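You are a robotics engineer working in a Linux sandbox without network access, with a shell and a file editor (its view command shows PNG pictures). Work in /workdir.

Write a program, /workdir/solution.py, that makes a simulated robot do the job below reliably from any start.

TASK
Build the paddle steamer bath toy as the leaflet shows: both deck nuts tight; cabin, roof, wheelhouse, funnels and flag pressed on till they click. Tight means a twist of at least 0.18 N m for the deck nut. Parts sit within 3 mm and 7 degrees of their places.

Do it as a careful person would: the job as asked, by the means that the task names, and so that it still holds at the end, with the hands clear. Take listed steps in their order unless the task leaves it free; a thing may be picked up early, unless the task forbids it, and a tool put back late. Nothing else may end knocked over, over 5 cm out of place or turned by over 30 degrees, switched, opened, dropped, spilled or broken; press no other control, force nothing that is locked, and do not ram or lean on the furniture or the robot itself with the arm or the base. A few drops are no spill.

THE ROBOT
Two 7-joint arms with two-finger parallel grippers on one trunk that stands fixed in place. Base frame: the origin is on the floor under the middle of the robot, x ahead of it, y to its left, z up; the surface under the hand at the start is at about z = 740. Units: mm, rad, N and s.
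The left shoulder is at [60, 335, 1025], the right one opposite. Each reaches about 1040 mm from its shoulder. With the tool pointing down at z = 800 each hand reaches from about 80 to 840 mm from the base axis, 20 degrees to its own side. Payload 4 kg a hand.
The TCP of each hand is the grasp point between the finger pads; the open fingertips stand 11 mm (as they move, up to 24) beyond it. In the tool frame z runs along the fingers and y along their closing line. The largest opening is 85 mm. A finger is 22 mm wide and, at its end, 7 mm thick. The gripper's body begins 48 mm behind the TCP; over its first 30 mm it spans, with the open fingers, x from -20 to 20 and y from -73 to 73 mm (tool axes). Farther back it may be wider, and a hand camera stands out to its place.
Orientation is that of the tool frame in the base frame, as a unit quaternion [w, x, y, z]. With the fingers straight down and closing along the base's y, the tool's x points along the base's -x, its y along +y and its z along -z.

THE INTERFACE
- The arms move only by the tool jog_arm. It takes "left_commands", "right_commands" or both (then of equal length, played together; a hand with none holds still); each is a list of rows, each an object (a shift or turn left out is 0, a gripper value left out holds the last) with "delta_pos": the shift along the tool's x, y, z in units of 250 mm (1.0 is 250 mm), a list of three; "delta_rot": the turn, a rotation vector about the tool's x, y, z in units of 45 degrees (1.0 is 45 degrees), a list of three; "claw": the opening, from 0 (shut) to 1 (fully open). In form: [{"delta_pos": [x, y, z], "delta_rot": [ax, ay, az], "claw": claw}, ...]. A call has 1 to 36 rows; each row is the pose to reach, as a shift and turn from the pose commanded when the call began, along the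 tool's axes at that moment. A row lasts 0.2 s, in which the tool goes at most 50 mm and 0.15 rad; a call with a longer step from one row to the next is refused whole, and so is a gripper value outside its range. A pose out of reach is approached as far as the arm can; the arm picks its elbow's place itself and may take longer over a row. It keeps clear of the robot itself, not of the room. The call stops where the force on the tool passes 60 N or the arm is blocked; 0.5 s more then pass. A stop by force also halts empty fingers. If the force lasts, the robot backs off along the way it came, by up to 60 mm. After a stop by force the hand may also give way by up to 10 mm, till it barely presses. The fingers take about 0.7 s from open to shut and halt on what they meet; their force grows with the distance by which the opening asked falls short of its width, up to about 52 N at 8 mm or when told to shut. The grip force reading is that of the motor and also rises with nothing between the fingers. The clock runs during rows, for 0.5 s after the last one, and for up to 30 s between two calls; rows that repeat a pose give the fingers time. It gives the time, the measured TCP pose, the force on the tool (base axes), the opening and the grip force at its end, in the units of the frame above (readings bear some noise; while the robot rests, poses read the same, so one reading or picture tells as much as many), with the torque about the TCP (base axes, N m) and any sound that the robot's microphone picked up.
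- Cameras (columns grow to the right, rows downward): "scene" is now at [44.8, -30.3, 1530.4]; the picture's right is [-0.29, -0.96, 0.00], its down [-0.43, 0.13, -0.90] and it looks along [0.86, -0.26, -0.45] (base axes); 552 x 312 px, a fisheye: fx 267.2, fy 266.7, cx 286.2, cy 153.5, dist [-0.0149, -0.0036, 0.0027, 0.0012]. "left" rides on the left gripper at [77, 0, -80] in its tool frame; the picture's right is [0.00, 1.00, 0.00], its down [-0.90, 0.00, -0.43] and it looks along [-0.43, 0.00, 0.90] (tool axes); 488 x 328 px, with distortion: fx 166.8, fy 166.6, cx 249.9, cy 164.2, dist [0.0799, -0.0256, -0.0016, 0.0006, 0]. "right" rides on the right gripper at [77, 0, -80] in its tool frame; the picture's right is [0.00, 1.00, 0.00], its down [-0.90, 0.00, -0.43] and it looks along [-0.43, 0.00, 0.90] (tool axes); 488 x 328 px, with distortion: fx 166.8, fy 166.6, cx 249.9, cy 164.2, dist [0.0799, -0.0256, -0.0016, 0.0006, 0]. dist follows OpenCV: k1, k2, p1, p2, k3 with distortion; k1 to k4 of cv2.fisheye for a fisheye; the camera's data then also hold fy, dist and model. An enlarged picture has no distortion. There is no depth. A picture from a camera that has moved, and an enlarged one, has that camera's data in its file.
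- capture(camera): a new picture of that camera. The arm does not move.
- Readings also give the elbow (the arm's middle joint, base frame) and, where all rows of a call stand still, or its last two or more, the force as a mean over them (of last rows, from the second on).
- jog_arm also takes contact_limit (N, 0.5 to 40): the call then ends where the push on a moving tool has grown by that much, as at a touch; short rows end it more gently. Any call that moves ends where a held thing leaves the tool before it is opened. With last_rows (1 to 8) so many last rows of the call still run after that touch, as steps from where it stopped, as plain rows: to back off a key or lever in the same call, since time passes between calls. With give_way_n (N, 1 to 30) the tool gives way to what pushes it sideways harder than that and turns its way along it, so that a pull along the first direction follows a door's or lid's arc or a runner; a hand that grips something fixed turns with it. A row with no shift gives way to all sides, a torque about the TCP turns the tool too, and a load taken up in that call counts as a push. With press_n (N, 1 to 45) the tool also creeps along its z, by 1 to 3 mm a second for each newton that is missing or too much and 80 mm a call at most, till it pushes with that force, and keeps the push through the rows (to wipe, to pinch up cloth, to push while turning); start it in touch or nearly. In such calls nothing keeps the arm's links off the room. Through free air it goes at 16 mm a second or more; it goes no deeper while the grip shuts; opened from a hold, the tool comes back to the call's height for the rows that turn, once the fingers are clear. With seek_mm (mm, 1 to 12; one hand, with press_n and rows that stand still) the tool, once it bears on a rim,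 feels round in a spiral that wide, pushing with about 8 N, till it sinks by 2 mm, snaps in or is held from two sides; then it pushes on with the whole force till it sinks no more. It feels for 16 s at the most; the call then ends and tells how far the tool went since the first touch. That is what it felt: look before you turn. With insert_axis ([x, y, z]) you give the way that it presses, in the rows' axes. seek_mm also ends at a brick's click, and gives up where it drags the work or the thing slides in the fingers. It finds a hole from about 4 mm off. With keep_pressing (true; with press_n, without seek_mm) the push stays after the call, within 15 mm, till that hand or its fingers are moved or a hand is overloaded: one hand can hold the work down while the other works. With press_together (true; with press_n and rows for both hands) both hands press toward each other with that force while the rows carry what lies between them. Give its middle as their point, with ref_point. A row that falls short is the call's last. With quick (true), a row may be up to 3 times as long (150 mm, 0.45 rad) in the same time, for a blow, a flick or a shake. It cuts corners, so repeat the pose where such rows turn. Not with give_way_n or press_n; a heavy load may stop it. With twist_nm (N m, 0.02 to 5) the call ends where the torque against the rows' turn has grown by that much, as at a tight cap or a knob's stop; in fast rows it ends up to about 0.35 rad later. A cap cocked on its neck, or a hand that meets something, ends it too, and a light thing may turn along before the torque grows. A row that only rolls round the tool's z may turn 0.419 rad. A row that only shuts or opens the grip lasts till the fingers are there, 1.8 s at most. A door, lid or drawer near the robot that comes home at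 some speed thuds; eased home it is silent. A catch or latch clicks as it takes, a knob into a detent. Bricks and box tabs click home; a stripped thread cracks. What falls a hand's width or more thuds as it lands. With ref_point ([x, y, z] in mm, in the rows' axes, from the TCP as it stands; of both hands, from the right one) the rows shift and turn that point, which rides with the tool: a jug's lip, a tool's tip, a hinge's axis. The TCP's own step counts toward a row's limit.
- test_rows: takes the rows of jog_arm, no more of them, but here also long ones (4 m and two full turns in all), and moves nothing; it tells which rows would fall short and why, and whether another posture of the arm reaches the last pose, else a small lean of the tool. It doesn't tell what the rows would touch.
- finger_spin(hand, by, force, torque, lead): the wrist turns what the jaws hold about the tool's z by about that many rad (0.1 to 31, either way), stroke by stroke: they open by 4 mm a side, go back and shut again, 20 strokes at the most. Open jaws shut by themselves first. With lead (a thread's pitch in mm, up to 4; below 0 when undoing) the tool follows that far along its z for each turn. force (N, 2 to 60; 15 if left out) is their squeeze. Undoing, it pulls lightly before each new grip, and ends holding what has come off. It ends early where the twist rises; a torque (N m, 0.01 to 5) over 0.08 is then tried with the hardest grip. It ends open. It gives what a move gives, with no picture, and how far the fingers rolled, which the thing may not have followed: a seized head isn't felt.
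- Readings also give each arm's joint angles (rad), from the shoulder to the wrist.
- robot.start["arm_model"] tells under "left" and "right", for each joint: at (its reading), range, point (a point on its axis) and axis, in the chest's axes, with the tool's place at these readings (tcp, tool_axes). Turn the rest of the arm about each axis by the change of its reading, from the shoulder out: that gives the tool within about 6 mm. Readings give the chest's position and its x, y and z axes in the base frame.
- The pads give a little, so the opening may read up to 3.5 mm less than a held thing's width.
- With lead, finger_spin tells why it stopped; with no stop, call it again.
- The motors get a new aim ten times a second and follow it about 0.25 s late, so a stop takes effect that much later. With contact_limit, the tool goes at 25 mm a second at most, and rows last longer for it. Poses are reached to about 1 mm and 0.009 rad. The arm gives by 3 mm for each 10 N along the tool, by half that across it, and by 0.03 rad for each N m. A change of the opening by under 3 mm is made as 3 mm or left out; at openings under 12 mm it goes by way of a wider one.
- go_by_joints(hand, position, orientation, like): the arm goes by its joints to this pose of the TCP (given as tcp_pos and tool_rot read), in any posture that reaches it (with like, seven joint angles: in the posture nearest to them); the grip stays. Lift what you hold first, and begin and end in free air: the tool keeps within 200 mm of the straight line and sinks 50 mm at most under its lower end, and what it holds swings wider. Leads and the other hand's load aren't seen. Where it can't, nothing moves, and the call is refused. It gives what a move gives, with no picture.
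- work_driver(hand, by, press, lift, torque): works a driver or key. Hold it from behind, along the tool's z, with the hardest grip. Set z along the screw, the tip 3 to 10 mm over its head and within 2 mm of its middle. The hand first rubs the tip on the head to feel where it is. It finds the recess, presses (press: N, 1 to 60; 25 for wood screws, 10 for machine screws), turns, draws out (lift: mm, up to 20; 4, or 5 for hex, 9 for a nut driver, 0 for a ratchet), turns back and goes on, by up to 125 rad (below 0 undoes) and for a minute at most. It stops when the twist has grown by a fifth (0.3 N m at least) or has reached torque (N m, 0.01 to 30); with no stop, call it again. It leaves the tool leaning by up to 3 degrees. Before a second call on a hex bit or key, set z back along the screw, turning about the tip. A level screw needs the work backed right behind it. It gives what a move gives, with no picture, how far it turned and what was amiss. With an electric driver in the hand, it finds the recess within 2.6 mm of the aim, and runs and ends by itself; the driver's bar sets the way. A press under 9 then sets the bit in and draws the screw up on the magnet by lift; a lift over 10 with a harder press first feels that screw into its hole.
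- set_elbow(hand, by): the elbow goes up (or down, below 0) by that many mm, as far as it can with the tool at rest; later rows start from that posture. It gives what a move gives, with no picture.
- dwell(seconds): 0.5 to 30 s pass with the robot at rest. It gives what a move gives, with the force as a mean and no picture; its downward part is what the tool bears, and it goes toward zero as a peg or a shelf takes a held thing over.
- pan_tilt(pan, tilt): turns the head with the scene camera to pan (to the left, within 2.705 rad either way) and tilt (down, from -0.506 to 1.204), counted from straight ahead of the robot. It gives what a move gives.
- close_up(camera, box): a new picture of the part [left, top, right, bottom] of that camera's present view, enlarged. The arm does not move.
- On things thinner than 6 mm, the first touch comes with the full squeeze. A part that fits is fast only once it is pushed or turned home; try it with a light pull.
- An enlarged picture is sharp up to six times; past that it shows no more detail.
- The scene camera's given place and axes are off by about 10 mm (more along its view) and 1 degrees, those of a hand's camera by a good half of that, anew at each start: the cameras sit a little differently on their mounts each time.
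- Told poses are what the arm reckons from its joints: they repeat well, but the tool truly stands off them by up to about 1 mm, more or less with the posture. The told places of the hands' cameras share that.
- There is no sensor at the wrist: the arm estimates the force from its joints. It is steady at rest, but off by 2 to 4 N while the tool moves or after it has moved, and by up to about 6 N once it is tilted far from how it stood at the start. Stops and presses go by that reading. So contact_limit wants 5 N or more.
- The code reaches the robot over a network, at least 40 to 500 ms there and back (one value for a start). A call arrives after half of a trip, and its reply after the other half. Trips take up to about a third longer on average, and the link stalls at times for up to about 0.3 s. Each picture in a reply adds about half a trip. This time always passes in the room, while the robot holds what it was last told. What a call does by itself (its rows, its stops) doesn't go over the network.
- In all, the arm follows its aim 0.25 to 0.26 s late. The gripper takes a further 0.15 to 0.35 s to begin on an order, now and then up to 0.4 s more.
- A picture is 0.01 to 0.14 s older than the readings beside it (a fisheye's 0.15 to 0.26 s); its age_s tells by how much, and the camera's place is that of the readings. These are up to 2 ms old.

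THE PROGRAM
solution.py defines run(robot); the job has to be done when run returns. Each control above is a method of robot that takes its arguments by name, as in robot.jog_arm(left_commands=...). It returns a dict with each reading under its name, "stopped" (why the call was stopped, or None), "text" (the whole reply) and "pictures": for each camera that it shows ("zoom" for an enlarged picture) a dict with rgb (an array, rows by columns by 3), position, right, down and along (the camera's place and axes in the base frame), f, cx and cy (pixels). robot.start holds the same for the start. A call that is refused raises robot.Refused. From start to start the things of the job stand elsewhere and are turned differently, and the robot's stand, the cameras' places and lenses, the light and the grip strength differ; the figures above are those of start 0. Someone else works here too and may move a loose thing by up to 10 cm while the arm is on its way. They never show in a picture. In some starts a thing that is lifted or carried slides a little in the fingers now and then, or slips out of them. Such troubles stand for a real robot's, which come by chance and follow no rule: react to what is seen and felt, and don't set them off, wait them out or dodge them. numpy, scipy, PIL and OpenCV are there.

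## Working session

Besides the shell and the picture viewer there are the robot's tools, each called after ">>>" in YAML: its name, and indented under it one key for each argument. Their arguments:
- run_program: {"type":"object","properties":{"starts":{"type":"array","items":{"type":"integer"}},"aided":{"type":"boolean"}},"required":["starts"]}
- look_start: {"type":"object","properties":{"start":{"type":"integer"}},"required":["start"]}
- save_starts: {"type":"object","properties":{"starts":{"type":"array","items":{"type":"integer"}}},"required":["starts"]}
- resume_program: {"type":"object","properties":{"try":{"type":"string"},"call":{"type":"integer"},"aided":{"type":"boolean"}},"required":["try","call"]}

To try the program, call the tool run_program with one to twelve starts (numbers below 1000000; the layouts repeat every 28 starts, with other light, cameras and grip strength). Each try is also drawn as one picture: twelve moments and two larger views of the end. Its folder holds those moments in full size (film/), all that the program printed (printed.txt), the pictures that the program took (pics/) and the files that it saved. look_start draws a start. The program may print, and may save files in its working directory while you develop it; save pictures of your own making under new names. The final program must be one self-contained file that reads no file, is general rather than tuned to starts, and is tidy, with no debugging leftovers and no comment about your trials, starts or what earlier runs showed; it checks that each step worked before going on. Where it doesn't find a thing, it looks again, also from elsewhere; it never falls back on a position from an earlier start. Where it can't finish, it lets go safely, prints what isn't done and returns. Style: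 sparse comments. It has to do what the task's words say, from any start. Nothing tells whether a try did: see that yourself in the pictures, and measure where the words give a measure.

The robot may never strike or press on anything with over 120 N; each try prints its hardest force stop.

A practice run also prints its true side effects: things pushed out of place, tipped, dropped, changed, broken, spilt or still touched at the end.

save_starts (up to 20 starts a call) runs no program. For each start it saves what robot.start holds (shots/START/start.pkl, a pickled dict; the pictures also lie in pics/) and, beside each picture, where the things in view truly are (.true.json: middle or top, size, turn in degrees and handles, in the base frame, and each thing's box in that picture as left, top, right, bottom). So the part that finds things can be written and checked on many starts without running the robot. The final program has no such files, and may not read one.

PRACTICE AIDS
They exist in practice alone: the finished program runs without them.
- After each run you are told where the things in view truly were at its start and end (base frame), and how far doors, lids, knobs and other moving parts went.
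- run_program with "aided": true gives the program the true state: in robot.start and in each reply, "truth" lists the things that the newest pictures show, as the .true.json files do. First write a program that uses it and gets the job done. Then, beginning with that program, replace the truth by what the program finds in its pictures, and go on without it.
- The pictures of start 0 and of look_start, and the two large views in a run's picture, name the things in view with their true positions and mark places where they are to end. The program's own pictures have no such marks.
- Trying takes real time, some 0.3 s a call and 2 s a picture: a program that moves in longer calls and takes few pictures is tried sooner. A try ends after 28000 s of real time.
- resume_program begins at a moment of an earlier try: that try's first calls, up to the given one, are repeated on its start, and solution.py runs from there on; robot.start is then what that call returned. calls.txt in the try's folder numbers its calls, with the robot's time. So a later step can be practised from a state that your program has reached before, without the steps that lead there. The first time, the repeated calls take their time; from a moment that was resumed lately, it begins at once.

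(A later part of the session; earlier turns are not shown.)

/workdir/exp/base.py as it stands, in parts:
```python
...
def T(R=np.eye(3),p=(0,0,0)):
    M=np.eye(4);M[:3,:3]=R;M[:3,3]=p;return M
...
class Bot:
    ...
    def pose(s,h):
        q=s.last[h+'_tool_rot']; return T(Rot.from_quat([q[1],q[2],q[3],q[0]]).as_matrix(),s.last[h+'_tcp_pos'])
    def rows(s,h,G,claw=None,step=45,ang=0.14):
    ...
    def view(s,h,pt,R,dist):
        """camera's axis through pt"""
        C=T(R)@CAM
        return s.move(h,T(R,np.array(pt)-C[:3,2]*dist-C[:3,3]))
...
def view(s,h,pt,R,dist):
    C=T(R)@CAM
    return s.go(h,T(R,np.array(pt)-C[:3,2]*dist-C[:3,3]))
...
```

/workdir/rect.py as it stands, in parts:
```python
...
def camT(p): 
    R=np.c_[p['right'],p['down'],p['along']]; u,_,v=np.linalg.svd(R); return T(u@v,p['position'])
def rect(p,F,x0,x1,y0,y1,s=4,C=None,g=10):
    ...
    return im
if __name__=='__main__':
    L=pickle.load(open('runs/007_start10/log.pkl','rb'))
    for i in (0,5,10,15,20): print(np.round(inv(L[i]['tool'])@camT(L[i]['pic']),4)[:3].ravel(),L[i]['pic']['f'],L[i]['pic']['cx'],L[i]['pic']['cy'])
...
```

```bash
mkdir -p /workdir/src; cd /workdir; cat > src/a_geom.py <<'E'
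"""Builds the paddle steamer bath toy with two arms.

Every part has a model made of convex solids. The models serve to find the parts in the
pictures, to measure them on the table and in the fingers, and to plan clear grasps.
"""
import itertools

import cv2
import numpy as np
from scipy.spatial import ConvexHull
from scipy.spatial.transform import Rotation

inv = np.linalg.inv
norm = np.linalg.norm


# ---------------------------------------------------------------- poses

def shift(x=0.0, y=0.0, z=0.0):
    pose = np.eye(4)
    pose[:3, 3] = x, y, z
    return pose


def twist(vector):
    """Pose from three shifts (mm) and a rotation vector (rad)."""
    pose = shift(*vector[:3])
    pose[:3, :3] = cv2.Rodrigues(np.array(vector[3:6], float))[0]
    return pose


def untwist(pose):
    return np.r_[pose[:3, 3], Rotation.from_matrix(pose[:3, :3]).as_rotvec()]


def rx(degrees):
    return twist([0, 0, 0, np.radians(degrees), 0, 0])


def ry(degrees):
    return twist([0, 0, 0, 0, np.radians(degrees), 0])


def rz(degrees):
    return twist([0, 0, 0, 0, 0, np.radians(degrees)])


def apply(pose, points):
    return np.asarray(points, float) @ pose[:3, :3].T + pose[:3, 3]


def unit(v):
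    return v / np.maximum(norm(v, axis=-1, keepdims=True), 1e-12)


def wrap(degrees):
    return (degrees + 180) % 360 - 180


def heading(v):
    return np.degrees(np.arctan2(v[1], v[0]))


def angle(a, b):
    return np.degrees(np.arccos(np.clip(np.dot(a, b), -1, 1)))


def lean(pose):
    return angle(pose[:3, 2], [0, 0, 1])


def turn_between(a, b):
    return np.degrees(np.arccos(np.clip((np.sum(a[:3, :3] * b[:3, :3]) - 1) / 2, -1, 1)))


def ramp(x, low, high):
    return np.clip((x - low) / (high - low), 0, 1)


# ---------------------------------------------------------------- models

def box(x0, x1, y0, y1, z0, z1, bevel=0.0):
    corners = np.array(list(itertools.product((x0, x1), (y0, y1), (z0, z1))), float)
    if not bevel:
        return corners
    inward = np.sign(corners.mean(0) - corners) * bevel
    return np.vstack([corners + inward * (1 - axis) for axis in np.eye(3)])


def ring(radius, z, x=0.0, y=0.0, sides=28):
    a = np.arange(sides) * 2 * np.pi / sides
    return np.c_[x + radius * np.cos(a), y + radius * np.sin(a), np.full(sides, float(z))]


def lathe(profile, x=0.0, y=0.0):
    return np.vstack([ring(radius, z, x, y) for radius, z in profile])


def rod(radius, z0, z1, x=0.0, y=0.0):
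    return lathe([(radius, z0), (radius, z1)], x, y)


def level(outline, z):
    return np.c_[outline, np.full(len(outline), float(z))]


class Model:
    """Convex solids, each (colour, corners), and marks, each (colour, loop).

    A mark is the rim of a hole or a patch. It runs anticlockwise as seen from outside,
    and its colour is the one around it.
    """

    def __init__(self, solids, marks=(), spacing=2.0):
        self.solids = solids
        self.marks = marks
        self.corners = np.vstack([points for _, points in solids])
        hulls = [ConvexHull(points) for _, points in solids]
        planes = [h.equations[np.unique(h.equations.round(4) + 0.0, axis=0, return_index=True)[1]] for h in hulls]
        self.planes = np.vstack(planes)
        self.first = np.cumsum([0] + [len(p) for p in planes[:-1]])
        self.centre = (self.corners.min(0) + self.corners.max(0)) / 2
        self.radius = norm(self.corners - self.centre, axis=1).max()
        self._sample_edges(hulls, spacing)
        self.cloud = self._sample_faces(hulls, max(3.0, spacing))

    def _sample_edges(self, hulls, spacing):
        edges = []
        for (colour, points), hull in zip(self.solids, hulls):
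            normals = hull.equations[:, :3]
            for i, k in zip(*np.nonzero(hull.neighbors > np.arange(len(normals))[:, None])):
                j = hull.neighbors[i, k]
                if normals[i] @ normals[j] < 0.9995:
                    edges.append((*points[np.delete(hull.simplices[i], k)], normals[i], normals[j], colour, False))
        for colour, loop in self.marks:
            normal = unit(np.cross(loop[1] - loop[0], loop[2] - loop[1]))
            for a, b in zip(loop, np.roll(loop, -1, 0)):
                edges.append((a, b, normal, unit(np.cross(normal, b - a)), colour, True))
        a, b, n1, n2, colour, mark = map(np.array, zip(*edges))
        count = np.maximum(1, np.round(norm(b - a, axis=1) / spacing)).astype(int)
        i = np.repeat(np.arange(len(a)), count)
        points = a[i] + (b - a)[i] * np.concatenate([(np.arange(n) + 0.5) / n for n in count])[:, None]
        exposed = np.ones(len(i), bool)
        for n, other in ((n1[i], n2[i]), (n2[i], n1[i])):
            inward = unit(n * np.sum(n * other, 1, keepdims=True) - other)
            exposed &= self.distance(points + 0.3 * inward + 0.05 * n) > 0.01
        keep = exposed | mark[i]
        i = i[keep]
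        self.points, self.tangents = points[keep], unit(b - a)[i]
        self.n1, self.n2, self.colours, self.is_mark = n1[i], n2[i], colour[i], mark[i]
        self.sharp = np.sum(self.n1 * self.n2, 1) < 0.5

    def _sample_faces(self, hulls, spacing):
        cloud = [self.corners]
        for hull in hulls:
            for a, b, c in hull.points[hull.simplices]:
                u, v = np.meshgrid(np.linspace(0, 1, 2 + int(norm(b - a) / spacing)),
                                   np.linspace(0, 1, 2 + int(norm(c - a) / spacing)))
                inside = u + v <= 1.001
                cloud.append(a + np.outer(u[inside], b - a) + np.outer(v[inside], c - a))
        cloud = np.vstack(cloud)
        return cloud[np.unique(np.round(cloud / spacing), axis=0, return_index=True)[1]]

    def distance(self, points):
        """Lower bound of each point's distance from the model, below zero inside it."""
        heights = points @ self.planes[:, :3].T + self.planes[:, 3]
        return np.maximum.reduceat(heights, self.first, axis=1).min(1)

    def hides(self, points, eye, grow=-0.03):
        heights = points @ self.planes[:, :3].T + self.planes[:, 3] - grow
        rates = (eye - points) @ self.planes[:, :3].T + 1e-9
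        t = -heights / rates
        enter = np.maximum.reduceat(np.where(rates < 0, t, 0), self.first, axis=1)
        leave = np.minimum.reduceat(np.where(rates > 0, t, 1), self.first, axis=1)
        return (np.maximum(enter, 0) < np.minimum(leave, 1)).any(1)

    def edges_seen(self, eye):
        """Indices of the edge samples seen from eye, and which of them are outlines."""
        sight = unit(eye - self.points)
        d1, d2 = np.sum(sight * self.n1, 1), np.sum(sight * self.n2, 1)
        outline = (d1 * d2 < 0) & ~self.is_mark
        crease = np.where(self.is_mark, d1 > 0.15, self.sharp & (np.minimum(d1, d2) > 0.15))
        i = np.nonzero(outline | crease)[0]
        i = i[~self.hides(self.points[i], eye)]
        return i, outline[i]
E
cat > src/c_vision.py <<'E'


# ---------------------------------------------------------------- measuring in pictures

def colour_map(rgb, name):
    """How well each pixel (0 to 1) suits a paint."""
    r, g, b = np.moveaxis(rgb, -1, 0)
    top = np.maximum(np.maximum(r, g), b)
    scale = top + 20
    spread = (top - np.minimum(np.minimum(r, g), b)) / scale
    if name == "red":
        return ramp((r - np.maximum(g, b)) / scale, 0.10, 0.26) * ramp((g - b) / (np.abs(r - b) + 1), 0.45, 0.3)
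    if name == "blue":
        return ramp((b - r) / scale, 0.12, 0.3) * ramp((b - g) / scale, 0.0, 0.08)
    if name == "yellow":
        return ramp((np.minimum(r, g) - b) / scale, 0.2, 0.34) * ramp((r - g) / scale, -0.05, 0.0)
    if name == "green":
        lead = g - np.maximum(r, b)
        return ramp(lead / np.sqrt(scale), 2.9, 4.0)
    if name == "tray":
        return ramp((g - r) / scale, 0.09, 0.17) * ramp((g - b) / scale, 0.0, 0.06)
    if name == "cream":
        return ramp((r - b) / scale, 0.04, 0.1) * ramp((r - g) / scale, -0.015, 0.01) * ramp((r - g) / scale, 0.22, 0.14) * ramp(top, 70, 120)
    if name == "white":
        return ramp(spread, 0.14, 0.07) * ramp((g - (r + b) / 2) / scale, 0.06, 0.03) * ramp(top, 80, 150)
    if name == "grey":
        return ramp(spread, 0.2, 0.1) * ramp((g - (r + b) / 2) / scale, 0.06, 0.02) * ramp(top, 210, 160)
    return ramp(spread, 0.3, 0.15) * ramp(top, 130, 80)


class View:
    """An undistorted picture and the pose of its camera."""

    def __init__(self, picture, mount=np.eye(4), gains=1.0):
        axes = Rotation.from_matrix(np.c_[picture["right"], picture["down"], picture["along"]])
        self.told = twist(np.r_[picture["position"], axes.as_rotvec()])
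        self.pose = self.told @ mount
        self.f = picture["f"]
        self.middle = np.array([picture["cx"], picture["cy"]])
        self.rgb = cv2.GaussianBlur((picture["rgb"] * gains).astype(np.float32), (0, 0), 0.7)
        self.lab = cv2.cvtColor(np.minimum(self.rgb / 255, 1), cv2.COLOR_RGB2Lab)
        self.size = np.array(self.rgb.shape[1::-1])
        self.blockers = []
        self._maps = {}

    def colour(self, name):
        if name not in self._maps:
            self._maps[name] = colour_map(self.rgb, name).astype(np.float32)
        return self._maps[name]

    def local(self, points):
        return (points - self.pose[:3, 3]) @ self.pose[:3, :3]

    def project(self, points):
        p = self.local(points)
        return p[..., :2] / np.maximum(p[..., 2:], 1.0) * self.f + self.middle

    def on_level(self, pixels, z):
        flat = (np.asarray(pixels, float) - self.middle) / self.f
        rays = flat @ self.pose[:3, :2].T + self.pose[:3, 2]
        return self.pose[:3, 3] + rays * (z - self.pose[2, 3]) / np.minimum(rays[..., 2:], -1e-3)

    def shows(self, points, others=(), border=4):
        pixels = self.project(points)
        seen = ((pixels > border) & (pixels < self.size - 1 - border)).all(1)
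        for model, pose in [*self.blockers, *others]:
            back = inv(pose)
            eye, p = apply(back, self.pose[:3, 3]), apply(back, points)
            near = seen & (norm(np.cross(model.centre - eye, unit(p - eye)), axis=1) < model.radius + 1)
            if near.any():
                seen[near] = ~model.hides(p[near], eye, 0.6)
        return seen


def sample(image, pixels):
    pixels = pixels.astype(np.float32)
    return cv2.remap(image, pixels[..., 0], pixels[..., 1], cv2.INTER_LINEAR, borderMode=cv2.BORDER_REPLICATE)


class Edges:
    """For each model edge that a view should show, the picture's edge within reach (mm) of it."""

    def __init__(self, view, model, pose, reach, others=()):
        eye = view.pose[:3, 3]
        i, outline = model.edges_seen(apply(inv(pose), eye))
        world = apply(pose, model.points[i])
        across = np.cross(model.tangents[i] @ pose[:3, :3].T, unit(eye - world))
        keep = view.shows(world, others) & (norm(across, axis=1) > 0.3)
        self.view, self.index, self.points = view, i[keep], model.points[i[keep]]
        self.count = len(self.index)
        if self.count:
            i, world, across = i[keep], world[keep], across[keep]
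            outward = np.where(model.is_mark[i, None], model.n2[i], model.n1[i] + model.n2[i]) @ pose[:3, :3].T
            across *= np.sign(np.sum(across * outward, 1, keepdims=True) + 1e-9)
            self.normals = unit((across @ view.pose[:3, :3])[:, :2])
            self.mm = np.median(view.local(world)[:, 2]) / view.f
            self._search(view.project(world), model.colours[i], outline[keep] | model.is_mark[i], max(reach / self.mm, 2.0))

    def _search(self, pixels, colours, outline, reach):
        step = max(1.0, reach / 24)
        n = int(np.ceil(reach / step)) + 3
        offsets = np.arange(-n, n + 1) * step
        lines = pixels[:, None] + offsets[None, :, None] * self.normals[:, None]
        along = (self.normals[:, ::-1] * [1, -1])[:, None]
        lab = sum(sample(self.view.lab, lines + k * along) for k in (-1.5, 0, 1.5)) / 3
        paint = np.zeros(lines.shape[:2], np.float32)
        for name in set(colours):
            paint[colours == name] = sample(self.view.colour(name), lines[colours == name])
        slope = norm(lab[:, 2:] - lab[:, :-2], axis=2)
        before, here, after = slope[:, 1:-3], slope[:, 2:-2], slope[:, 3:-1]
        inside, outside = (paint[:, :-6] + paint[:, 1:-5]) / 2, (paint[:, 5:-1] + paint[:, 6:]) / 2
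        suits = np.where(outline[:, None], 0.2 + 0.3 * inside + 0.5 * np.maximum(inside - outside, -0.2),
                         0.1 + 0.3 * np.minimum(inside, outside))
        strength = here ** 2 / (here ** 2 + 25) * (0.7 + 0.3 * ramp(here, 5, 40)) * suits * ((here >= before) & (here > after))
        offsets = offsets[3:-3]
        best = (np.arange(len(pixels)), np.argmax(strength * np.exp(-0.7 * (offsets / reach) ** 2), axis=1))
        fine = 0.5 * (after - before)[best] / np.maximum((2 * here - before - after)[best], 1e-6)
        self.pixels = pixels + self.normals * (offsets[best[1]] + step * np.clip(fine, -0.5, 0.5))[:, None]
        self.weights = strength[best]

    def errors(self, pose, camera=None):
        """Misfits in pixels, their gradients by the points' camera coordinates, and those."""
        camera = self.view.pose if camera is None else camera
        p = apply(inv(camera) @ pose, self.points)
        flat = p[:, :2] / p[:, 2:]
        misfit = np.sum((flat * self.view.f + self.view.middle - self.pixels) * self.normals, 1)
        gradient = np.c_[self.normals, -np.sum(flat * self.normals, 1)] * self.view.f / p[:, 2:]
        return misfit, gradient, p


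class Fit:
    """A pose fitted to views. slack: how far (mm, degrees) it may leave the guess, in the axes of frame."""

    def __init__(self, model, guess, views, slack, reach=6.0, others=(), frame=np.eye(4)):
        slack = np.r_[slack[:3], np.radians(slack[3:])]
        pivot = frame.copy()
        pivot[:3, 3] = apply(guess, model.centre)
        start = inv(pivot) @ guess
        change = np.zeros(6)
        self.pose, self.support, self.count = guess, 0.0, 0
        for span in np.r_[reach, np.geomspace(reach, 0.8, 2 + int(np.log2(reach)))]:
            found = [e for e in (Edges(v, model, self.pose, span, others) for v in views) if e.count]
            if not found:
                return
            for soft in (0.5, 0.3, 0.2, 0.15):
                normal, pull = np.diag(slack ** -2.0), change * slack ** -2.0
                for edges in found:
                    misfit, gradient, _ = edges.errors(self.pose)
                    gradient = gradient @ edges.view.pose[:3, :3].T @ pivot[:3, :3]
                    arms = apply(twist(change) @ start, edges.points) - change[:3]
                    jacobian = np.c_[gradient, np.cross(arms, gradient)]
                    scale = max(soft * span / edges.mm, 0.6)
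                    weights = edges.weights / (1 + (misfit / scale / 1.5) ** 2) ** 2 / scale ** 2
                    normal += jacobian.T @ (jacobian * weights[:, None])
                    pull += jacobian.T @ (misfit * weights)
                change = change - np.linalg.solve(normal, pull)
                self.pose = pivot @ twist(change) @ start
        agree = np.concatenate([(np.abs(e.errors(self.pose)[0]) < max(1.0, 0.35 / e.mm)) * ramp(e.weights, 0.02, 0.12) for e in found])
        self.support, self.count = agree.mean(), len(agree)
E
cat > shapes.py <<'E'
exec(open('/workdir/src/a_geom.py').read()); exec(open('/workdir/src/c_vision.py').read())
import pickle,json,os,sys
np.set_printoptions(precision=2,suppress=True,linewidth=200)
class NS(dict): __getattr__=dict.__getitem__
def outl(p):
    h=np.array([(p.x1,p.y1),(p.x2,p.y2),(p.x3,45),(p.x4,45),(p.x5,p.y5),(140,p.y6)],float)
    return np.vstack([[(p.x0,0)],h*[1,-1],h[::-1]])
def inset(o,d):
    t=unit(np.roll(o,-1,0)-o); n=t[:,::-1]*[-1,1]; m=np.roll(n,1,0)
    return o+(n+m)*d/(1+np.sum(n*m,1,keepdims=True))
def hull(p):
    o=outl(p); b=o*[p.sx,p.sy]+[p.bx,0]; oi=inset(o,p.w); bi=inset(b,p.w)
    L=np.stack([level(b,0),level(bi,0),level(o,p.h),level(oi,p.h)],1)
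    S=[('red',np.vstack([level(b,0),level(b+(o-b)*p.fl/p.h,p.fl)]))]
    for a,c in zip(L,np.roll(L,-1,0)):
        if abs(a[2,0]-c[2,0])<100: S.append(('red',np.vstack([a,c]))); continue
        if a[2,0]>c[2,0]: a,c=c,a
        m0=a.copy();m0[:,0]=p.nx-p.nw; m1=a.copy();m1[:,0]=p.nx+p.nw
        S+=[('red',np.vstack([a,m0])),('red',np.vstack([m1,c])),('red',np.vstack([np.vstack([m[:2],m[:2]+(m[2:]-m[:2])*p.nz/p.h]) for m in (m0,m1)]))]
    for x in (p.s1,p.s2):
        S+=[('red',rod(p.pr,1,p.ph,x)),('white',lathe([(p.sr,p.ph),(p.sr,p.sc),(p.st,p.sh)],x))]
    for s in (1,-1):
        S+=[('red',box(p.px-p.pl-p.pw,p.px+p.pl+p.pw,s*p.pb,s*(p.pb+p.pw),1,p.pz)),('red',box(p.px+s*p.pl,p.px+s*(p.pl+p.pw),-p.pb-p.pw,p.pb+p.pw,1,p.pz))]
    S+=[('red',rod(p.gr,p.g0,p.g1,p.gx))]
    return S,[('red',ring(p.gi,p.g1,p.gx))],3
O=dict(x0=-140,x1=-126,y1=15,x2=-100,y2=32,x3=-65,x4=110,x5=130,y5=35,y6=16)
def deck(p):
    o=outl(p)
    return [('cream',np.vstack([level(o,0),level(o,p.t)])),('cream',box(p.px-p.pl,p.px+p.pl,-p.pb,p.pb,0.5,p.pz,0.5)),('cream',rod(p.sr,1,p.sh,p.sx))],[('cream',ring(p.hr,p.t,p.s1)),('cream',ring(p.hr,p.t,p.s2)),('cream',ring(p.si,p.sh,p.sx))],3
def ballast(p): return [('grey',box(-p.a,p.a,-p.b,p.b,0,p.h,p.bev))],[],2
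def axle(p):
    S=[('white',rod(p.r,-69,69)),('white',rod(p.sr,-p.sl,p.sl))]+[('yellow',rod(p.wr,s*p.w0,s*p.w1)) for s in (1,-1)]
    return S,[],2
def roof(p):
    return [('blue',box(-p.a,p.a,-p.b,p.b,0,p.t,p.bev)),('blue',box(p.wx-p.wa,p.wx+p.wa,-p.wb,p.wb,2,p.wz,0.4))]+[('blue',lathe([(p.r,2),(p.r,p.c),(p.rt,p.h)],x)) for x in (p.f1,p.f2)],[],2
def cabin(p):
    M=[('white',apply(rz(a)@shift(p.hs*x,-p.b,p.hz)@rx(90),ring(p.hr,0.3,sides=16))) for a in (0,180) for x in (-1.5,-.5,.5,1.5)]
    return [('white',box(-p.a,p.a,-p.b,p.b,0,p.t,p.bev)),('white',box(-p.la,p.la,-p.lb,p.lb,2,p.h,0.5))],[('yellow',m) for _,m in M],2
def wh(p):
    M=[('yellow',apply(rz(a)@shift(0,-d,0)@rx(90),level([(-w,p.z0),(w,p.z0),(w,p.z1),(-w,p.z1)],0.2))) for a,d,w in ((0,p.b,p.ws),(180,p.b,p.ws),(-90,p.a,p.wf))]
    return [('yellow',box(-p.a,p.a,-p.b,p.b,0,p.h,p.bev))],M,1.5
def funnel(p): return [('red',rod(p.r,0,p.z)),('dark',rod(p.rb,p.z,p.h))],[('dark',ring(p.ri,p.h)),('red',ring(p.r0,0)[::-1])],1.5
def nut(p): return [('blue',lathe([(p.r0,0),(p.r,p.z),(p.rt,p.h)]))],[],1.5
def basket(p): return [('red',lathe([(p.r0,0),(p.r,p.h)]))],[('red',ring(p.ri,p.h))],1.5
def mast(p): return [('white',rod(p.r1,p.z0,p.z1)),('white',lathe([(p.r2,p.z1),(p.r2,p.z2-1),(p.r2-.7,p.z2)])),('white',lathe([(p.r3,p.z2),(p.r3,p.z3-1),(p.r3-.7,p.z3)]))],[],1.5
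def flag(p): return [('green',lathe([(p.r,0),(p.r,p.z),(p.rt,p.h)])),('green',np.array([(x,s*p.t,z) for s in (1,-1) for x,z in ((5,p.z0),(5,p.z1),(p.x,p.zt))]))],[],1.2
def rudder(p): return [('yellow',lathe([(p.r,0),(p.r,p.z),(p.rt,p.h)])),('yellow',lathe([(p.pt,p.p0),(p.pr,p.p1),(p.pr,1)])),('yellow',box(p.x0,p.x1,-p.t,p.t,p.z0,p.z1,0.6)),('yellow',box(4,p.ax,-p.t,p.t,p.a0,p.a1,0.3))],[],1.5
P=dict(
hull=dict(O,sx=.8,sy=.8,bx=0,w=3.5,h=44,fl=3,nx=30,nw=4.5,nz=35,s1=-72,s2=102,pr=6.5,ph=44,sr=4,sc=58.5,st=3,sh=60,px=-25,pl=31,pb=19,pw=3,pz=12,gr=7.5,g0=26,g1=42,gx=148.5,gi=4.5),
deck=dict(O,t=3,px=15,pl=47,pb=23,pz=12,sr=7,sh=20,sx=-112,hr=4.4,s1=-72,s2=102,si=4.5),
ballast=dict(a=30,b=18,h=26,bev=.7),axle=dict(r=4,sr=7,sl=22,wr=28.7,w0=51,w1=67),
roof=dict(a=50,b=26,t=11,bev=.7,wx=-33,wa=10,wb=12,wz=18,r=7.5,c=19.5,rt=6.3,h=21,f1=1,f2=32),
cabin=dict(a=50,b=26,t=31,bev=.7,la=47,lb=23,h=36,hs=22,hz=18,hr=5),
wh=dict(a=14,b=16,h=26,bev=.9,z0=12,z1=21,ws=10,wf=12),funnel=dict(r=11,z=35,rb=11.3,h=44,ri=7.8,r0=8),
nut=dict(r0=13,r=13,z=12,rt=10.5,h=17),basket=dict(r0=11.5,r=11.5,h=14,ri=9.5),mast=dict(r1=6,z0=14,z1=62,r2=4.2,z2=82,r3=3,z3=98),
flag=dict(r=6,z=19,rt=4,h=22,t=1,z0=6,z1=20,x=26,zt=13),rudder=dict(r=7,z=14,rt=5,h=16,pt=3,p0=-17,p1=-16,pr=4,x0=10,x1=30,t=2,z0=-34,z1=2,ax=16,a0=1,a1=8))
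if os.path.exists('/workdir/shape.json'):
    for k,v in json.load(open('/workdir/shape.json')).items(): P[k].update({a:b for a,b in v.items() if a in P[k]})
def verts(n,p):
    S,M,_=globals()[n](NS(p)); return np.vstack([x for _,x in S]+[x for _,x in M])
def model(n):
    m=Model(*globals()[n](NS(P[n]))); V=verts(n,P[n]); W=np.zeros((len(m.points),len(V)))
    for k,(p,t) in enumerate(zip(m.points,m.tangents)):
        d=V-p; s=d@t; on=norm(d-np.outer(s,t),axis=1)<1e-5
        a=np.argmin(np.where(on&(s>0),s,1e9)); b=np.argmin(np.where(on&(s<0),-s,1e9)); W[k,a]=-s[b]/(s[a]-s[b]); W[k,b]=1-W[k,a]
    m.W=W; return m
def overlay(v,items,s=2):
    im=cv2.resize(np.clip(v.rgb,0,255).astype('u1'),None,fx=s,fy=s,interpolation=cv2.INTER_CUBIC)
    for m,pose in items:
        i,o=m.edges_seen(apply(inv(pose),v.pose[:3,3])); w=apply(pose,m.points[i]); w=w[v.shows(w)]
        for q in (v.project(w)+.5)*s-.5: cv2.circle(im,tuple(np.round(q*8).astype(int)),7,(255,0,255) if m.solids[0][0]!='red' else (0,255,255),-1,cv2.LINE_AA,3)
    return im
def mosaic(ims,cols,name='/workdir/pics/m.png'):
    h=max(i.shape[0] for i in ims);w=max(i.shape[1] for i in ims);M=np.zeros((h*((len(ims)+cols-1)//cols),w*cols,3),'u1')
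    for k,i in enumerate(ims): M[k//cols*h:k//cols*h+i.shape[0],k%cols*w:k%cols*w+i.shape[1]]=i
    cv2.imwrite(name,M[...,::-1])
CAM=shift(77,0,-80)@ry(-25.6)@rz(90)
def bundle(views,groups,objs,mount,spans,shape=True,gs=(1e-4,1e-6),fs=1e-6,cs=1e-6,state=None):
    """objs: [name,pose,slack]"""
    G=max(groups)+1; st=state or dict(g=np.zeros((G,6)),f=0,c=np.zeros(2))
    for v in views:
        if not hasattr(v,'f0'): v.f0=v.f; v.m0=v.middle.copy()
    def upd():
        for v,g in zip(views,groups): v.pose=v.told@mount@twist(st['g'][g]); v.f=v.f0*(1+st['f']); v.middle=v.m0+st['c']
    for span in spans:
        upd()
        names=sorted({o[0] for o in objs}); M={n:model(n) for n in names}
        E=[(k,j,Edges(v,M[o[0]],o[1],span,[(M[q[0]],q[1]) for q in objs if q is not o])) for k,v in enumerate(views) for j,o in enumerate(objs)]
        E=[e for e in E if e[2].count>10]
        off={}; N=9+6*G+6*len(objs)
        for n in names: off[n]=N; N+=len(P[n])
        for soft in (.5,.3,.2):
            upd(); dP={}
            for n in names:
                V=verts(n,P[n]); M[n].points=M[n].W@V
                dP[n]=np.stack([M[n].W@(verts(n,dict(P[n],**{a:P[n][a]+1e-4}))-V)/1e-4 for a in P[n]],-1)
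            sig=np.r_[[20]*3,[.1]*3,fs,cs,cs,np.tile([gs[0]]*3+[gs[1]]*3,G),np.concatenate([np.r_[o[2][:3],np.radians(o[2][3:])] for o in objs]),np.concatenate([[(0.003 if a in('sx','sy') and n=='hull' else .3) if shape else 1e-6 for a in P[n]] for n in names])]
            A=np.diag(sig**-2.); b=np.zeros(N); b[9:9+6*G]=st['g'].ravel()/sig[9:9+6*G]**2; res=[]
            for k,j,e in E:
                n,pose,_=objs[j]; e.points=M[n].points[e.index]; r,g,p=e.errors(pose); J=np.zeros((len(r),N))
                J[:,:6]=J[:,9+6*groups[k]:15+6*groups[k]]=-np.c_[g,np.cross(p,g)]
                J[:,6]=np.sum(p[:,:2]/p[:,2:]*e.normals,1)*e.view.f0; J[:,7:9]=e.normals
                gw=g@e.view.pose[:3,:3].T; o=9+6*G+6*j
                J[:,o:o+6]=np.c_[gw,np.cross(e.points@pose[:3,:3].T,gw)]
                J[:,off[n]:off[n]+len(P[n])]=np.einsum('ni,nik->nk',gw@pose[:3,:3],dP[n][e.index])
                sc=max(soft*span/e.mm,.6); w=e.weights/(1+(r/sc/1.5)**2)**2/sc**2*0.1
                A+=J.T@(J*w[:,None]); b+=J.T@(r*w); res.append(np.abs(r*e.mm)[e.weights>.2])
            d=-np.linalg.solve(A,b); mount=mount@twist(d[:6]); st['f']+=d[6]; st['c']+=d[7:9]; st['g']+=d[9:9+6*G].reshape(-1,6)
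            for j,o in enumerate(objs):
                c=shift(*o[1][:3,3]); o[1]=c@twist(d[9+6*G+6*j:15+6*G+6*j])@inv(c)@o[1]
            for n in names:
                for i,a in enumerate(P[n]): P[n][a]+=d[off[n]+i]
        u=untwist(mount); print(span,'med',np.median(np.concatenate(res)).round(3),u[:3],np.degrees(u[3:]),round(st['f'],4),st['c'])
    upd(); return mount,st
def show(n): print(n,{a:round(float(b),2) for a,b in P[n].items()})
E
cat > cal1.py <<'E'
exec(open('/workdir/shapes.py').read())
L=pickle.load(open('runs/007_start10/log.pkl','rb'))[:42]
views=[View(e['pic']) for e in L]; keys=[tuple(e['tool'][:3,3]) for e in L]; U=list(dict.fromkeys(keys)); groups=[U.index(k) for k in keys]
if sys.argv[1]=='tcp':
    for v,e in zip(views,L): v.told=e['tool']@CAM
F=[5,5,5,1e-4,1e-4,3]
objs=[['hull',shift(702,-10,740)@rz(-92)@shift(-8),[1e-4]*6],['deck',shift(676,343,744)@rz(5),[1e-4]*6]]
sel=[i for i,e in enumerate(L) if e['name'] in('hull','deck')]
mount,st=bundle([views[i] for i in sel],[groups[i] for i in sel],objs,shift(0,0,15),[12,8,5],False)
for o in objs:o[2]=F
mount,st=bundle([views[i] for i in sel],[groups[i] for i in sel],objs,mount,[5,4,3],False)
mount,st=bundle([views[i] for i in sel],[groups[i] for i in sel],objs,mount,[5,4,3,2],True,fs=.02)
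for o in objs: print(o[0],o[1][:3,3],heading(o[1][:3,0]))
mount,st=bundle(views,groups,objs,mount,[3,2,1.5,1],True,fs=.02,gs=(.5,.002),state=st)
print(st['g']*[1,1,1,57,57,57])
for o in objs: print(o[0],o[1][:3,3],heading(o[1][:3,0])); show(o[0])
M={o[0]:model(o[0]) for o in objs}
mosaic([overlay(views[i],[(M[o[0]],o[1]) for o in objs],1.5) for i in (10,13,22,20,30,31)],2)
pickle.dump((mount,st,objs,P),open('cal1.pkl','wb'))
E
time python3 cal1.py tcp; python3 cal1.py cam
```

```text
12 med 1.354 [-0.95 -3.81 15.04] [0.02 0.21 0.15] -0.0 [0. 0.]
8 med 1.163 [-0.92 -4.08 15.38] [0.   0.23 0.14] -0.0 [0. 0.]
5 med 1.04 [-1.23 -3.8  15.33] [0.05 0.31 0.15] -0.0 [0. 0.]
5 med 0.432 [ 1.71 -2.82 15.77] [ 0.18 -0.29  0.25] 0.0 [ 0. -0.]
4 med 0.427 [ 1.68 -2.98 15.79] [ 0.14 -0.29  0.24] 0.0 [ 0. -0.]
3 med 0.411 [ 1.66 -2.93 15.75] [ 0.15 -0.28  0.23] 0.0 [ 0. -0.]
5 med 0.351 [ 1.67 -3.09 15.3 ] [ 0.12 -0.28  0.24] 0.0024 [ 0. -0.]
4 med 0.279 [ 1.69 -3.08 15.31] [ 0.12 -0.29  0.24] 0.0022 [ 0. -0.]
3 med 0.254 [ 1.72 -3.03 15.38] [ 0.13 -0.29  0.25] 0.0018 [ 0. -0.]
2 med 0.229 [ 1.78 -2.92 15.55] [ 0.14 -0.3   0.23] 0.0008 [ 0. -0.]
hull [701.83  -2.03 737.46] -92.01001139009254
deck [676.06 343.86 746.62] 4.721003079344991
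3 med 0.187 [ 1.7  -3.04 15.05] [ 0.15 -0.3   0.14] 0.0027 [-0. -0.]
2 med 0.165 [ 1.75 -2.9  15.11] [ 0.18 -0.31  0.17] 0.0028 [-0. -0.]
1.5 med 0.147 [ 1.77 -2.85 15.02] [ 0.19 -0.32  0.18] 0.0034 [-0. -0.]
1 med 0.126 [ 1.79 -2.81 14.94] [ 0.2  -0.32  0.16] 0.004 [-0. -0.]
[[-0.02  0.04 -0.1  -0.01 -0.04  0.03]
 [-0.2   0.05 -0.08 -0.01 -0.01 -0.03]
 [ 0.16 -0.19  0.27  0.02  0.01  0.01]
 [ 0.15 -0.01  0.09 -0.03  0.01  0.02]
 [ 0.1  -0.05 -0.22  0.02  0.01 -0.05]
 [-0.16 -0.02  0.07  0.03 -0.02 -0.02]
 [-0.01  0.05 -0.1  -0.04  0.03  0.01]
 [-0.01  0.14  0.05  0.02  0.    0.04]]
hull [701.82  -1.89 738.04] -91.96293846987354
hull {'x0': -140.06, 'x1': -125.68, 'y1': 15.43, 'x2': -99.99, 'y2': 31.97, 'x3': -64.67, 'x4': 109.87, 'x5': 129.98, 'y5': 34.93, 'y6': 15.9, 'sx': 0.8, 'sy': 0.83, 'bx': -0.26, 'w': 4.18, 'h': 43.82, 'fl': 3.0, 'nx': 29.99, 'nw': 4.53, 'nz': 34.11, 's1': -71.96, 's2': 101.93, 'pr': 6.19, 'ph': 43.86, 'sr': 4.15, 'sc': 59.05, 'st': 3.29, 'sh': 61.52, 'px': -24.06, 'pl': 30.93, 'pb': 19.06, 'pw': 2.75, 'pz': 12.41, 'gr': 7.41, 'g0': 26.23, 'g1': 42.2, 'gx': 148.72, 'gi': 4.65}
deck [675.68 343.87 748.42] 4.799226632058305
deck {'x0': -139.97, 'x1': -125.83, 'y1': 15.21, 'x2': -100.05, 'y2': 31.95, 'x3': -64.93, 'x4': 110.04, 'x5': 129.81, 'y5': 35.03, 'y6': 15.91, 't': 0.91, 'px': 15.07, 'pl': 46.26, 'pb': 22.3, 'pz': 11.88, 'sr': 7.61, 'sh': 17.63, 'sx': -110.97, 'hr': 4.33, 's1': -71.82, 's2': 101.85, 'si': 4.55}
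12 med 1.492 [-1.51 -2.6  14.99] [0.2  0.34 0.33] -0.0 [-0.  0.]
8 med 1.183 [-2.01 -3.6  15.04] [0.05 0.45 0.35] -0.0 [-0.  0.]
5 med 1.052 [-2.48 -3.73 14.69] [0.02 0.54 0.38] 0.0 [-0.  0.]
5 med 0.424 [ 1.76 -2.86 15.72] [ 0.09 -0.32  0.24] 0.0 [0. 0.]
4 med 0.403 [ 1.71 -3.11 15.86] [ 0.04 -0.31  0.21] 0.0 [ 0. -0.]
3 med 0.38 [ 1.7  -3.01 15.81] [ 0.05 -0.31  0.22] 0.0 [ 0. -0.]
5 med 0.297 [ 1.71 -3.23 14.86] [ 0.01 -0.31  0.22] 0.0044 [ 0. -0.]
4 med 0.189 [ 1.77 -3.07 14.93] [ 0.04 -0.32  0.25] 0.0039 [0. 0.]
3 med 0.171 [ 1.8 -3.  15.1] [ 0.05 -0.33  0.25] 0.0031 [0. 0.]
2 med 0.155 [ 1.85 -2.9  15.3 ] [ 0.06 -0.33  0.25] 0.0022 [0. 0.]
hull [701.77  -1.07 737.65] -91.98068524810911
deck [675.9  344.74 746.69] 4.706530451810408
3 med 0.19 [ 1.79 -2.82 15.13] [ 0.1  -0.34  0.21] 0.0018 [-0. -0.]
2 med 0.169 [ 1.88 -2.69 15.34] [ 0.13 -0.36  0.25] 0.0008 [-0. -0.]
1.5 med 0.149 [ 1.91 -2.64 15.32] [ 0.14 -0.37  0.27] 0.0009 [-0. -0.]
1 med 0.129 [ 1.95 -2.61 15.31] [ 0.15 -0.38  0.29] 0.0009 [-0. -0.]
[[ 0.04 -0.04  0.08  0.02 -0.    0.01]
 [-0.16  0.06  0.1  -0.03 -0.   -0.  ]
 [ 0.06 -0.09  0.06 -0.03 -0.01  0.  ]
 [ 0.1  -0.02  0.06 -0.03  0.02  0.01]
 [ 0.06 -0.09 -0.36  0.08 -0.   -0.03]
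 [-0.1  -0.    0.11  0.01 -0.    0.02]
 [-0.    0.04 -0.04 -0.04  0.   -0.07]
 [-0.    0.14  0.    0.02  0.01  0.05]]
hull [701.8   -1.05 738.58] -92.03598652376178
hull {'x0': -140.1, 'x1': -125.7, 'y1': 15.45, 'x2': -99.99, 'y2': 31.97, 'x3': -64.66, 'x4': 109.86, 'x5': 129.98, 'y5': 34.93, 'y6': 15.9, 'sx': 0.8, 'sy': 0.83, 'bx': -0.27, 'w': 4.18, 'h': 43.89, 'fl': 3.0, 'nx': 30.01, 'nw': 4.53, 'nz': 34.1, 's1': -71.95, 's2': 101.91, 'pr': 6.18, 'ph': 43.96, 'sr': 4.15, 'sc': 59.18, 'st': 3.35, 'sh': 61.54, 'px': -24.1, 'pl': 30.94, 'pb': 19.06, 'pw': 2.76, 'pz': 12.43, 'gr': 7.42, 'g0': 26.18, 'g1': 42.16, 'gx': 148.77, 'gi': 4.65}
deck [675.7  344.7  748.87] 4.647347651957051
deck {'x0': -139.98, 'x1': -125.83, 'y1': 15.2, 'x2': -100.04, 'y2': 31.94, 'x3': -64.88, 'x4': 110.02, 'x5': 129.85, 'y5': 35.03, 'y6': 15.91, 't': 1.05, 'px': 15.19, 'pl': 46.27, 'pb': 22.3, 'pz': 11.96, 'sr': 7.6, 'sh': 17.47, 'sx': -111.0, 'hr': 4.33, 's1': -71.74, 's2': 101.91, 'si': 4.54}
real	0m8.720s
user	0m14.947s
sys	0m0.436s
```

View /workdir/pics/m.png

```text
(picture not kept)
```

```bash
cd /workdir; cat > cal2.py <<'E'
exec(open('/workdir/shapes.py').read())
def load(run,n=None):
    L=pickle.load(open(run+'/log.pkl','rb'))[:n]
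    keys=[tuple(e['tool'][:3,3]) for e in L]; U=list(dict.fromkeys(keys))
    return L,[View(e['pic']) for e in L],[U.index(k) for k in keys]
if __name__=='__main__':
    L,views,groups=load('runs/007_start10',42)
    mount,st,objs,P0=pickle.load(open('cal1.pkl','rb'))
    P['hull'].update(P0['hull']); P['deck'].update(P0['deck'])
    P['hull'].update(h=42,ph=42,sh=60,sc=58,g1=40,g0=24,nz=30.5,pz=12,px=-22,pw=3,sy=.84,sx=.82,fl=4); objs[0][1][2,3]=740.5
    P['deck'].update(t=4,sh=20,pz=14); objs[1][1][2,3]=745.9
    mount,st=bundle(views,groups,objs,mount,[2,2,2,1.5,1.5,1,1,1,.7],True,fs=.02,gs=(.5,.002),state=st)
    print(st['g']*[1,1,1,57,57,57])
    for o in objs: print(o[0],o[1][:3,3],heading(o[1][:3,0])); show(o[0])
    M={o[0]:model(o[0]) for o in objs}
    ims=[overlay(views[i],[(M[o[0]],o[1]) for o in objs],1.3) for i in (12,22,21,32)]
    json.dump({k:P[k] for k in ('hull','deck')},open('shape.json','w'))
    from rect import rect,camT
    G=pickle.load(open('runs/008_start10/log.pkl','rb'))
    F=np.eye(4);F[:3,:3]=np.array([[0,1,0],[0,0,1],[1,0,0]]).T;F[0,3]=11
    for i in (1,2,4): ims.append(rect(G[i]['pic'],G[i]['other']@F,-80,80,-75,30,4,camT(G[i]['pic'])@mount))
    F=np.eye(4);F[:3,:3]=np.array([[1,0,0],[0,0,1],[0,-1,0]]).T
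    ims.append(rect(G[0]['pic'],G[0]['other']@F,-100,120,-180,30,2,camT(G[0]['pic'])@mount,20))
    mosaic(ims,2)
    for s in range(0,28,3):
        d=pickle.load(open(f'shots/{s}/start.pkl','rb'))
        for h in ('left',):
            q=d[h+'_tool_rot']; Tt=twist(np.r_[d[h+'_tcp_pos'],Rotation.from_quat([*q[1:],q[0]]).as_rotvec()]); p=d['pictures'][h]
            print(s,untwist(inv(Tt@CAM)@View(p).told)*[1,1,1,57,57,57],p['f'],p['cx'],p['cy'],p['rgb'].shape,p['model'],d['pictures']['scene']['f'],d['pictures']['scene']['rgb'].shape,d['chest position'])
E
python3 cal2.py
```

```text
2 med 0.164 [ 1.94 -2.69 15.1 ] [ 0.13 -0.37  0.29] 0.0022 [-0. -0.]
2 med 0.158 [ 1.94 -2.76 15.46] [ 0.12 -0.37  0.29] 0.0007 [-0. -0.]
2 med 0.141 [ 1.9  -2.68 16.06] [ 0.14 -0.37  0.27] -0.0018 [-0. -0.]
1.5 med 0.119 [ 1.94 -2.6  16.13] [ 0.16 -0.38  0.29] -0.0021 [-0. -0.]
1.5 med 0.113 [ 1.94 -2.55 16.12] [ 0.17 -0.38  0.28] -0.0019 [-0. -0.]
1 med 0.097 [ 1.96 -2.54 16.1 ] [ 0.17 -0.39  0.29] -0.0018 [-0. -0.]
1 med 0.093 [ 1.98 -2.53 16.12] [ 0.18 -0.39  0.28] -0.0019 [-0. -0.]
1 med 0.093 [ 1.99 -2.51 16.14] [ 0.18 -0.39  0.27] -0.0019 [-0. -0.]
0.7 med 0.085 [ 2.01 -2.53 16.15] [ 0.17 -0.4   0.26] -0.002 [-0. -0.]
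[[ 0.06 -0.03  0.19  0.03  0.01  0.  ]
 [-0.16  0.01  0.1  -0.02 -0.02 -0.02]
 [ 0.08 -0.14  0.03 -0.03 -0.03 -0.  ]
 [ 0.06 -0.01 -0.   -0.01  0.04  0.02]
 [ 0.07 -0.09 -0.31  0.07 -0.01 -0.02]
 [-0.06  0.    0.14  0.   -0.01  0.02]
 [-0.05  0.11 -0.   -0.06  0.   -0.07]
 [ 0.    0.15 -0.15  0.01  0.01  0.06]]
hull [701.86  -1.04 740.55] -92.00100145967887
hull {'x0': -140.07, 'x1': -125.04, 'y1': 15.91, 'x2': -99.78, 'y2': 32.04, 'x3': -64.65, 'x4': 109.91, 'x5': 130.0, 'y5': 34.94, 'y6': 15.93, 'sx': 0.83, 'sy': 0.86, 'bx': -0.8, 'w': 4.18, 'h': 41.83, 'fl': 4.0, 'nx': 30.08, 'nw': 4.55, 'nz': 28.86, 's1': -71.9, 's2': 101.94, 'pr': 6.14, 'ph': 41.78, 'sr': 4.12, 'sc': 57.33, 'st': 3.05, 'sh': 59.81, 'px': -22.93, 'pl': 30.42, 'pb': 18.4, 'pw': 3.17, 'pz': 13.93, 'gr': 7.44, 'g0': 24.13, 'g1': 40.03, 'gx': 148.86, 'gi': 4.7}
deck [675.58 344.7  749.44] 4.673599471359125
deck {'x0': -139.69, 'x1': -125.31, 'y1': 15.41, 'x2': -99.96, 'y2': 31.85, 'x3': -64.62, 'x4': 110.0, 'x5': 129.87, 'y5': 35.0, 'y6': 15.95, 't': 0.65, 'px': 15.22, 'pl': 46.07, 'pb': 21.93, 'pz': 12.44, 'sr': 7.7, 'sh': 16.34, 'sx': -111.12, 'hr': 4.35, 's1': -71.56, 's2': 101.98, 'si': 4.59}
0 [ 0.8  -0.06 -0.2   0.05  0.03 -0.09] 166.8 249.9 164.2 (328, 488, 3) radial 267.2 (312, 552, 3) [0.1, -0.1, 1024.8]
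3 [-0.45  0.92 -0.17 -0.03 -0.   -0.  ] 166.8 249.9 164.2 (328, 488, 3) radial 267.2 (312, 552, 3) [-0.0, -0.1, 1024.9]
6 [-0.04 -0.81 -0.39  0.07 -0.02 -0.1 ] 166.8 249.9 164.2 (328, 488, 3) radial 267.2 (312, 552, 3) [0.0, 0.1, 1024.6]
9 [-0.94 -0.33 -0.71  0.02  0.01  0.1 ] 166.8 249.9 164.2 (328, 488, 3) radial 267.2 (312, 552, 3) [-0.0, -0.1, 1024.7]
12 [-0.35 -0.14 -0.78  0.17  0.02  0.15] 166.8 249.9 164.2 (328, 488, 3) radial 267.2 (312, 552, 3) [0.0, -0.0, 1024.9]
15 [ 1.18  0.66 -0.69  0.19 -0.1  -0.05] 166.8 249.9 164.2 (328, 488, 3) radial 267.2 (312, 552, 3) [-0.2, 0.2, 1024.7]
18 [ 0.    1.16  0.11  0.12  0.12 -0.09] 166.8 249.9 164.2 (328, 488, 3) radial 267.2 (312, 552, 3) [0.0, 0.0, 1024.8]
21 [ 0.9  -0.28 -0.58  0.28 -0.01 -0.02] 166.8 249.9 164.2 (328, 488, 3) radial 267.2 (312, 552, 3) [0.1, -0.0, 1024.8]
24 [ 0.3  -0.7  -1.17  0.18 -0.03  0.01] 166.8 249.9 164.2 (328, 488, 3) radial 267.2 (312, 552, 3) [0.0, 0.0, 1024.8]
27 [-0.89  0.73 -0.32  0.19 -0.11  0.1 ] 166.8 249.9 164.2 (328, 488, 3) radial 267.2 (312, 552, 3) [-0.2, 0.0, 1024.7]
```

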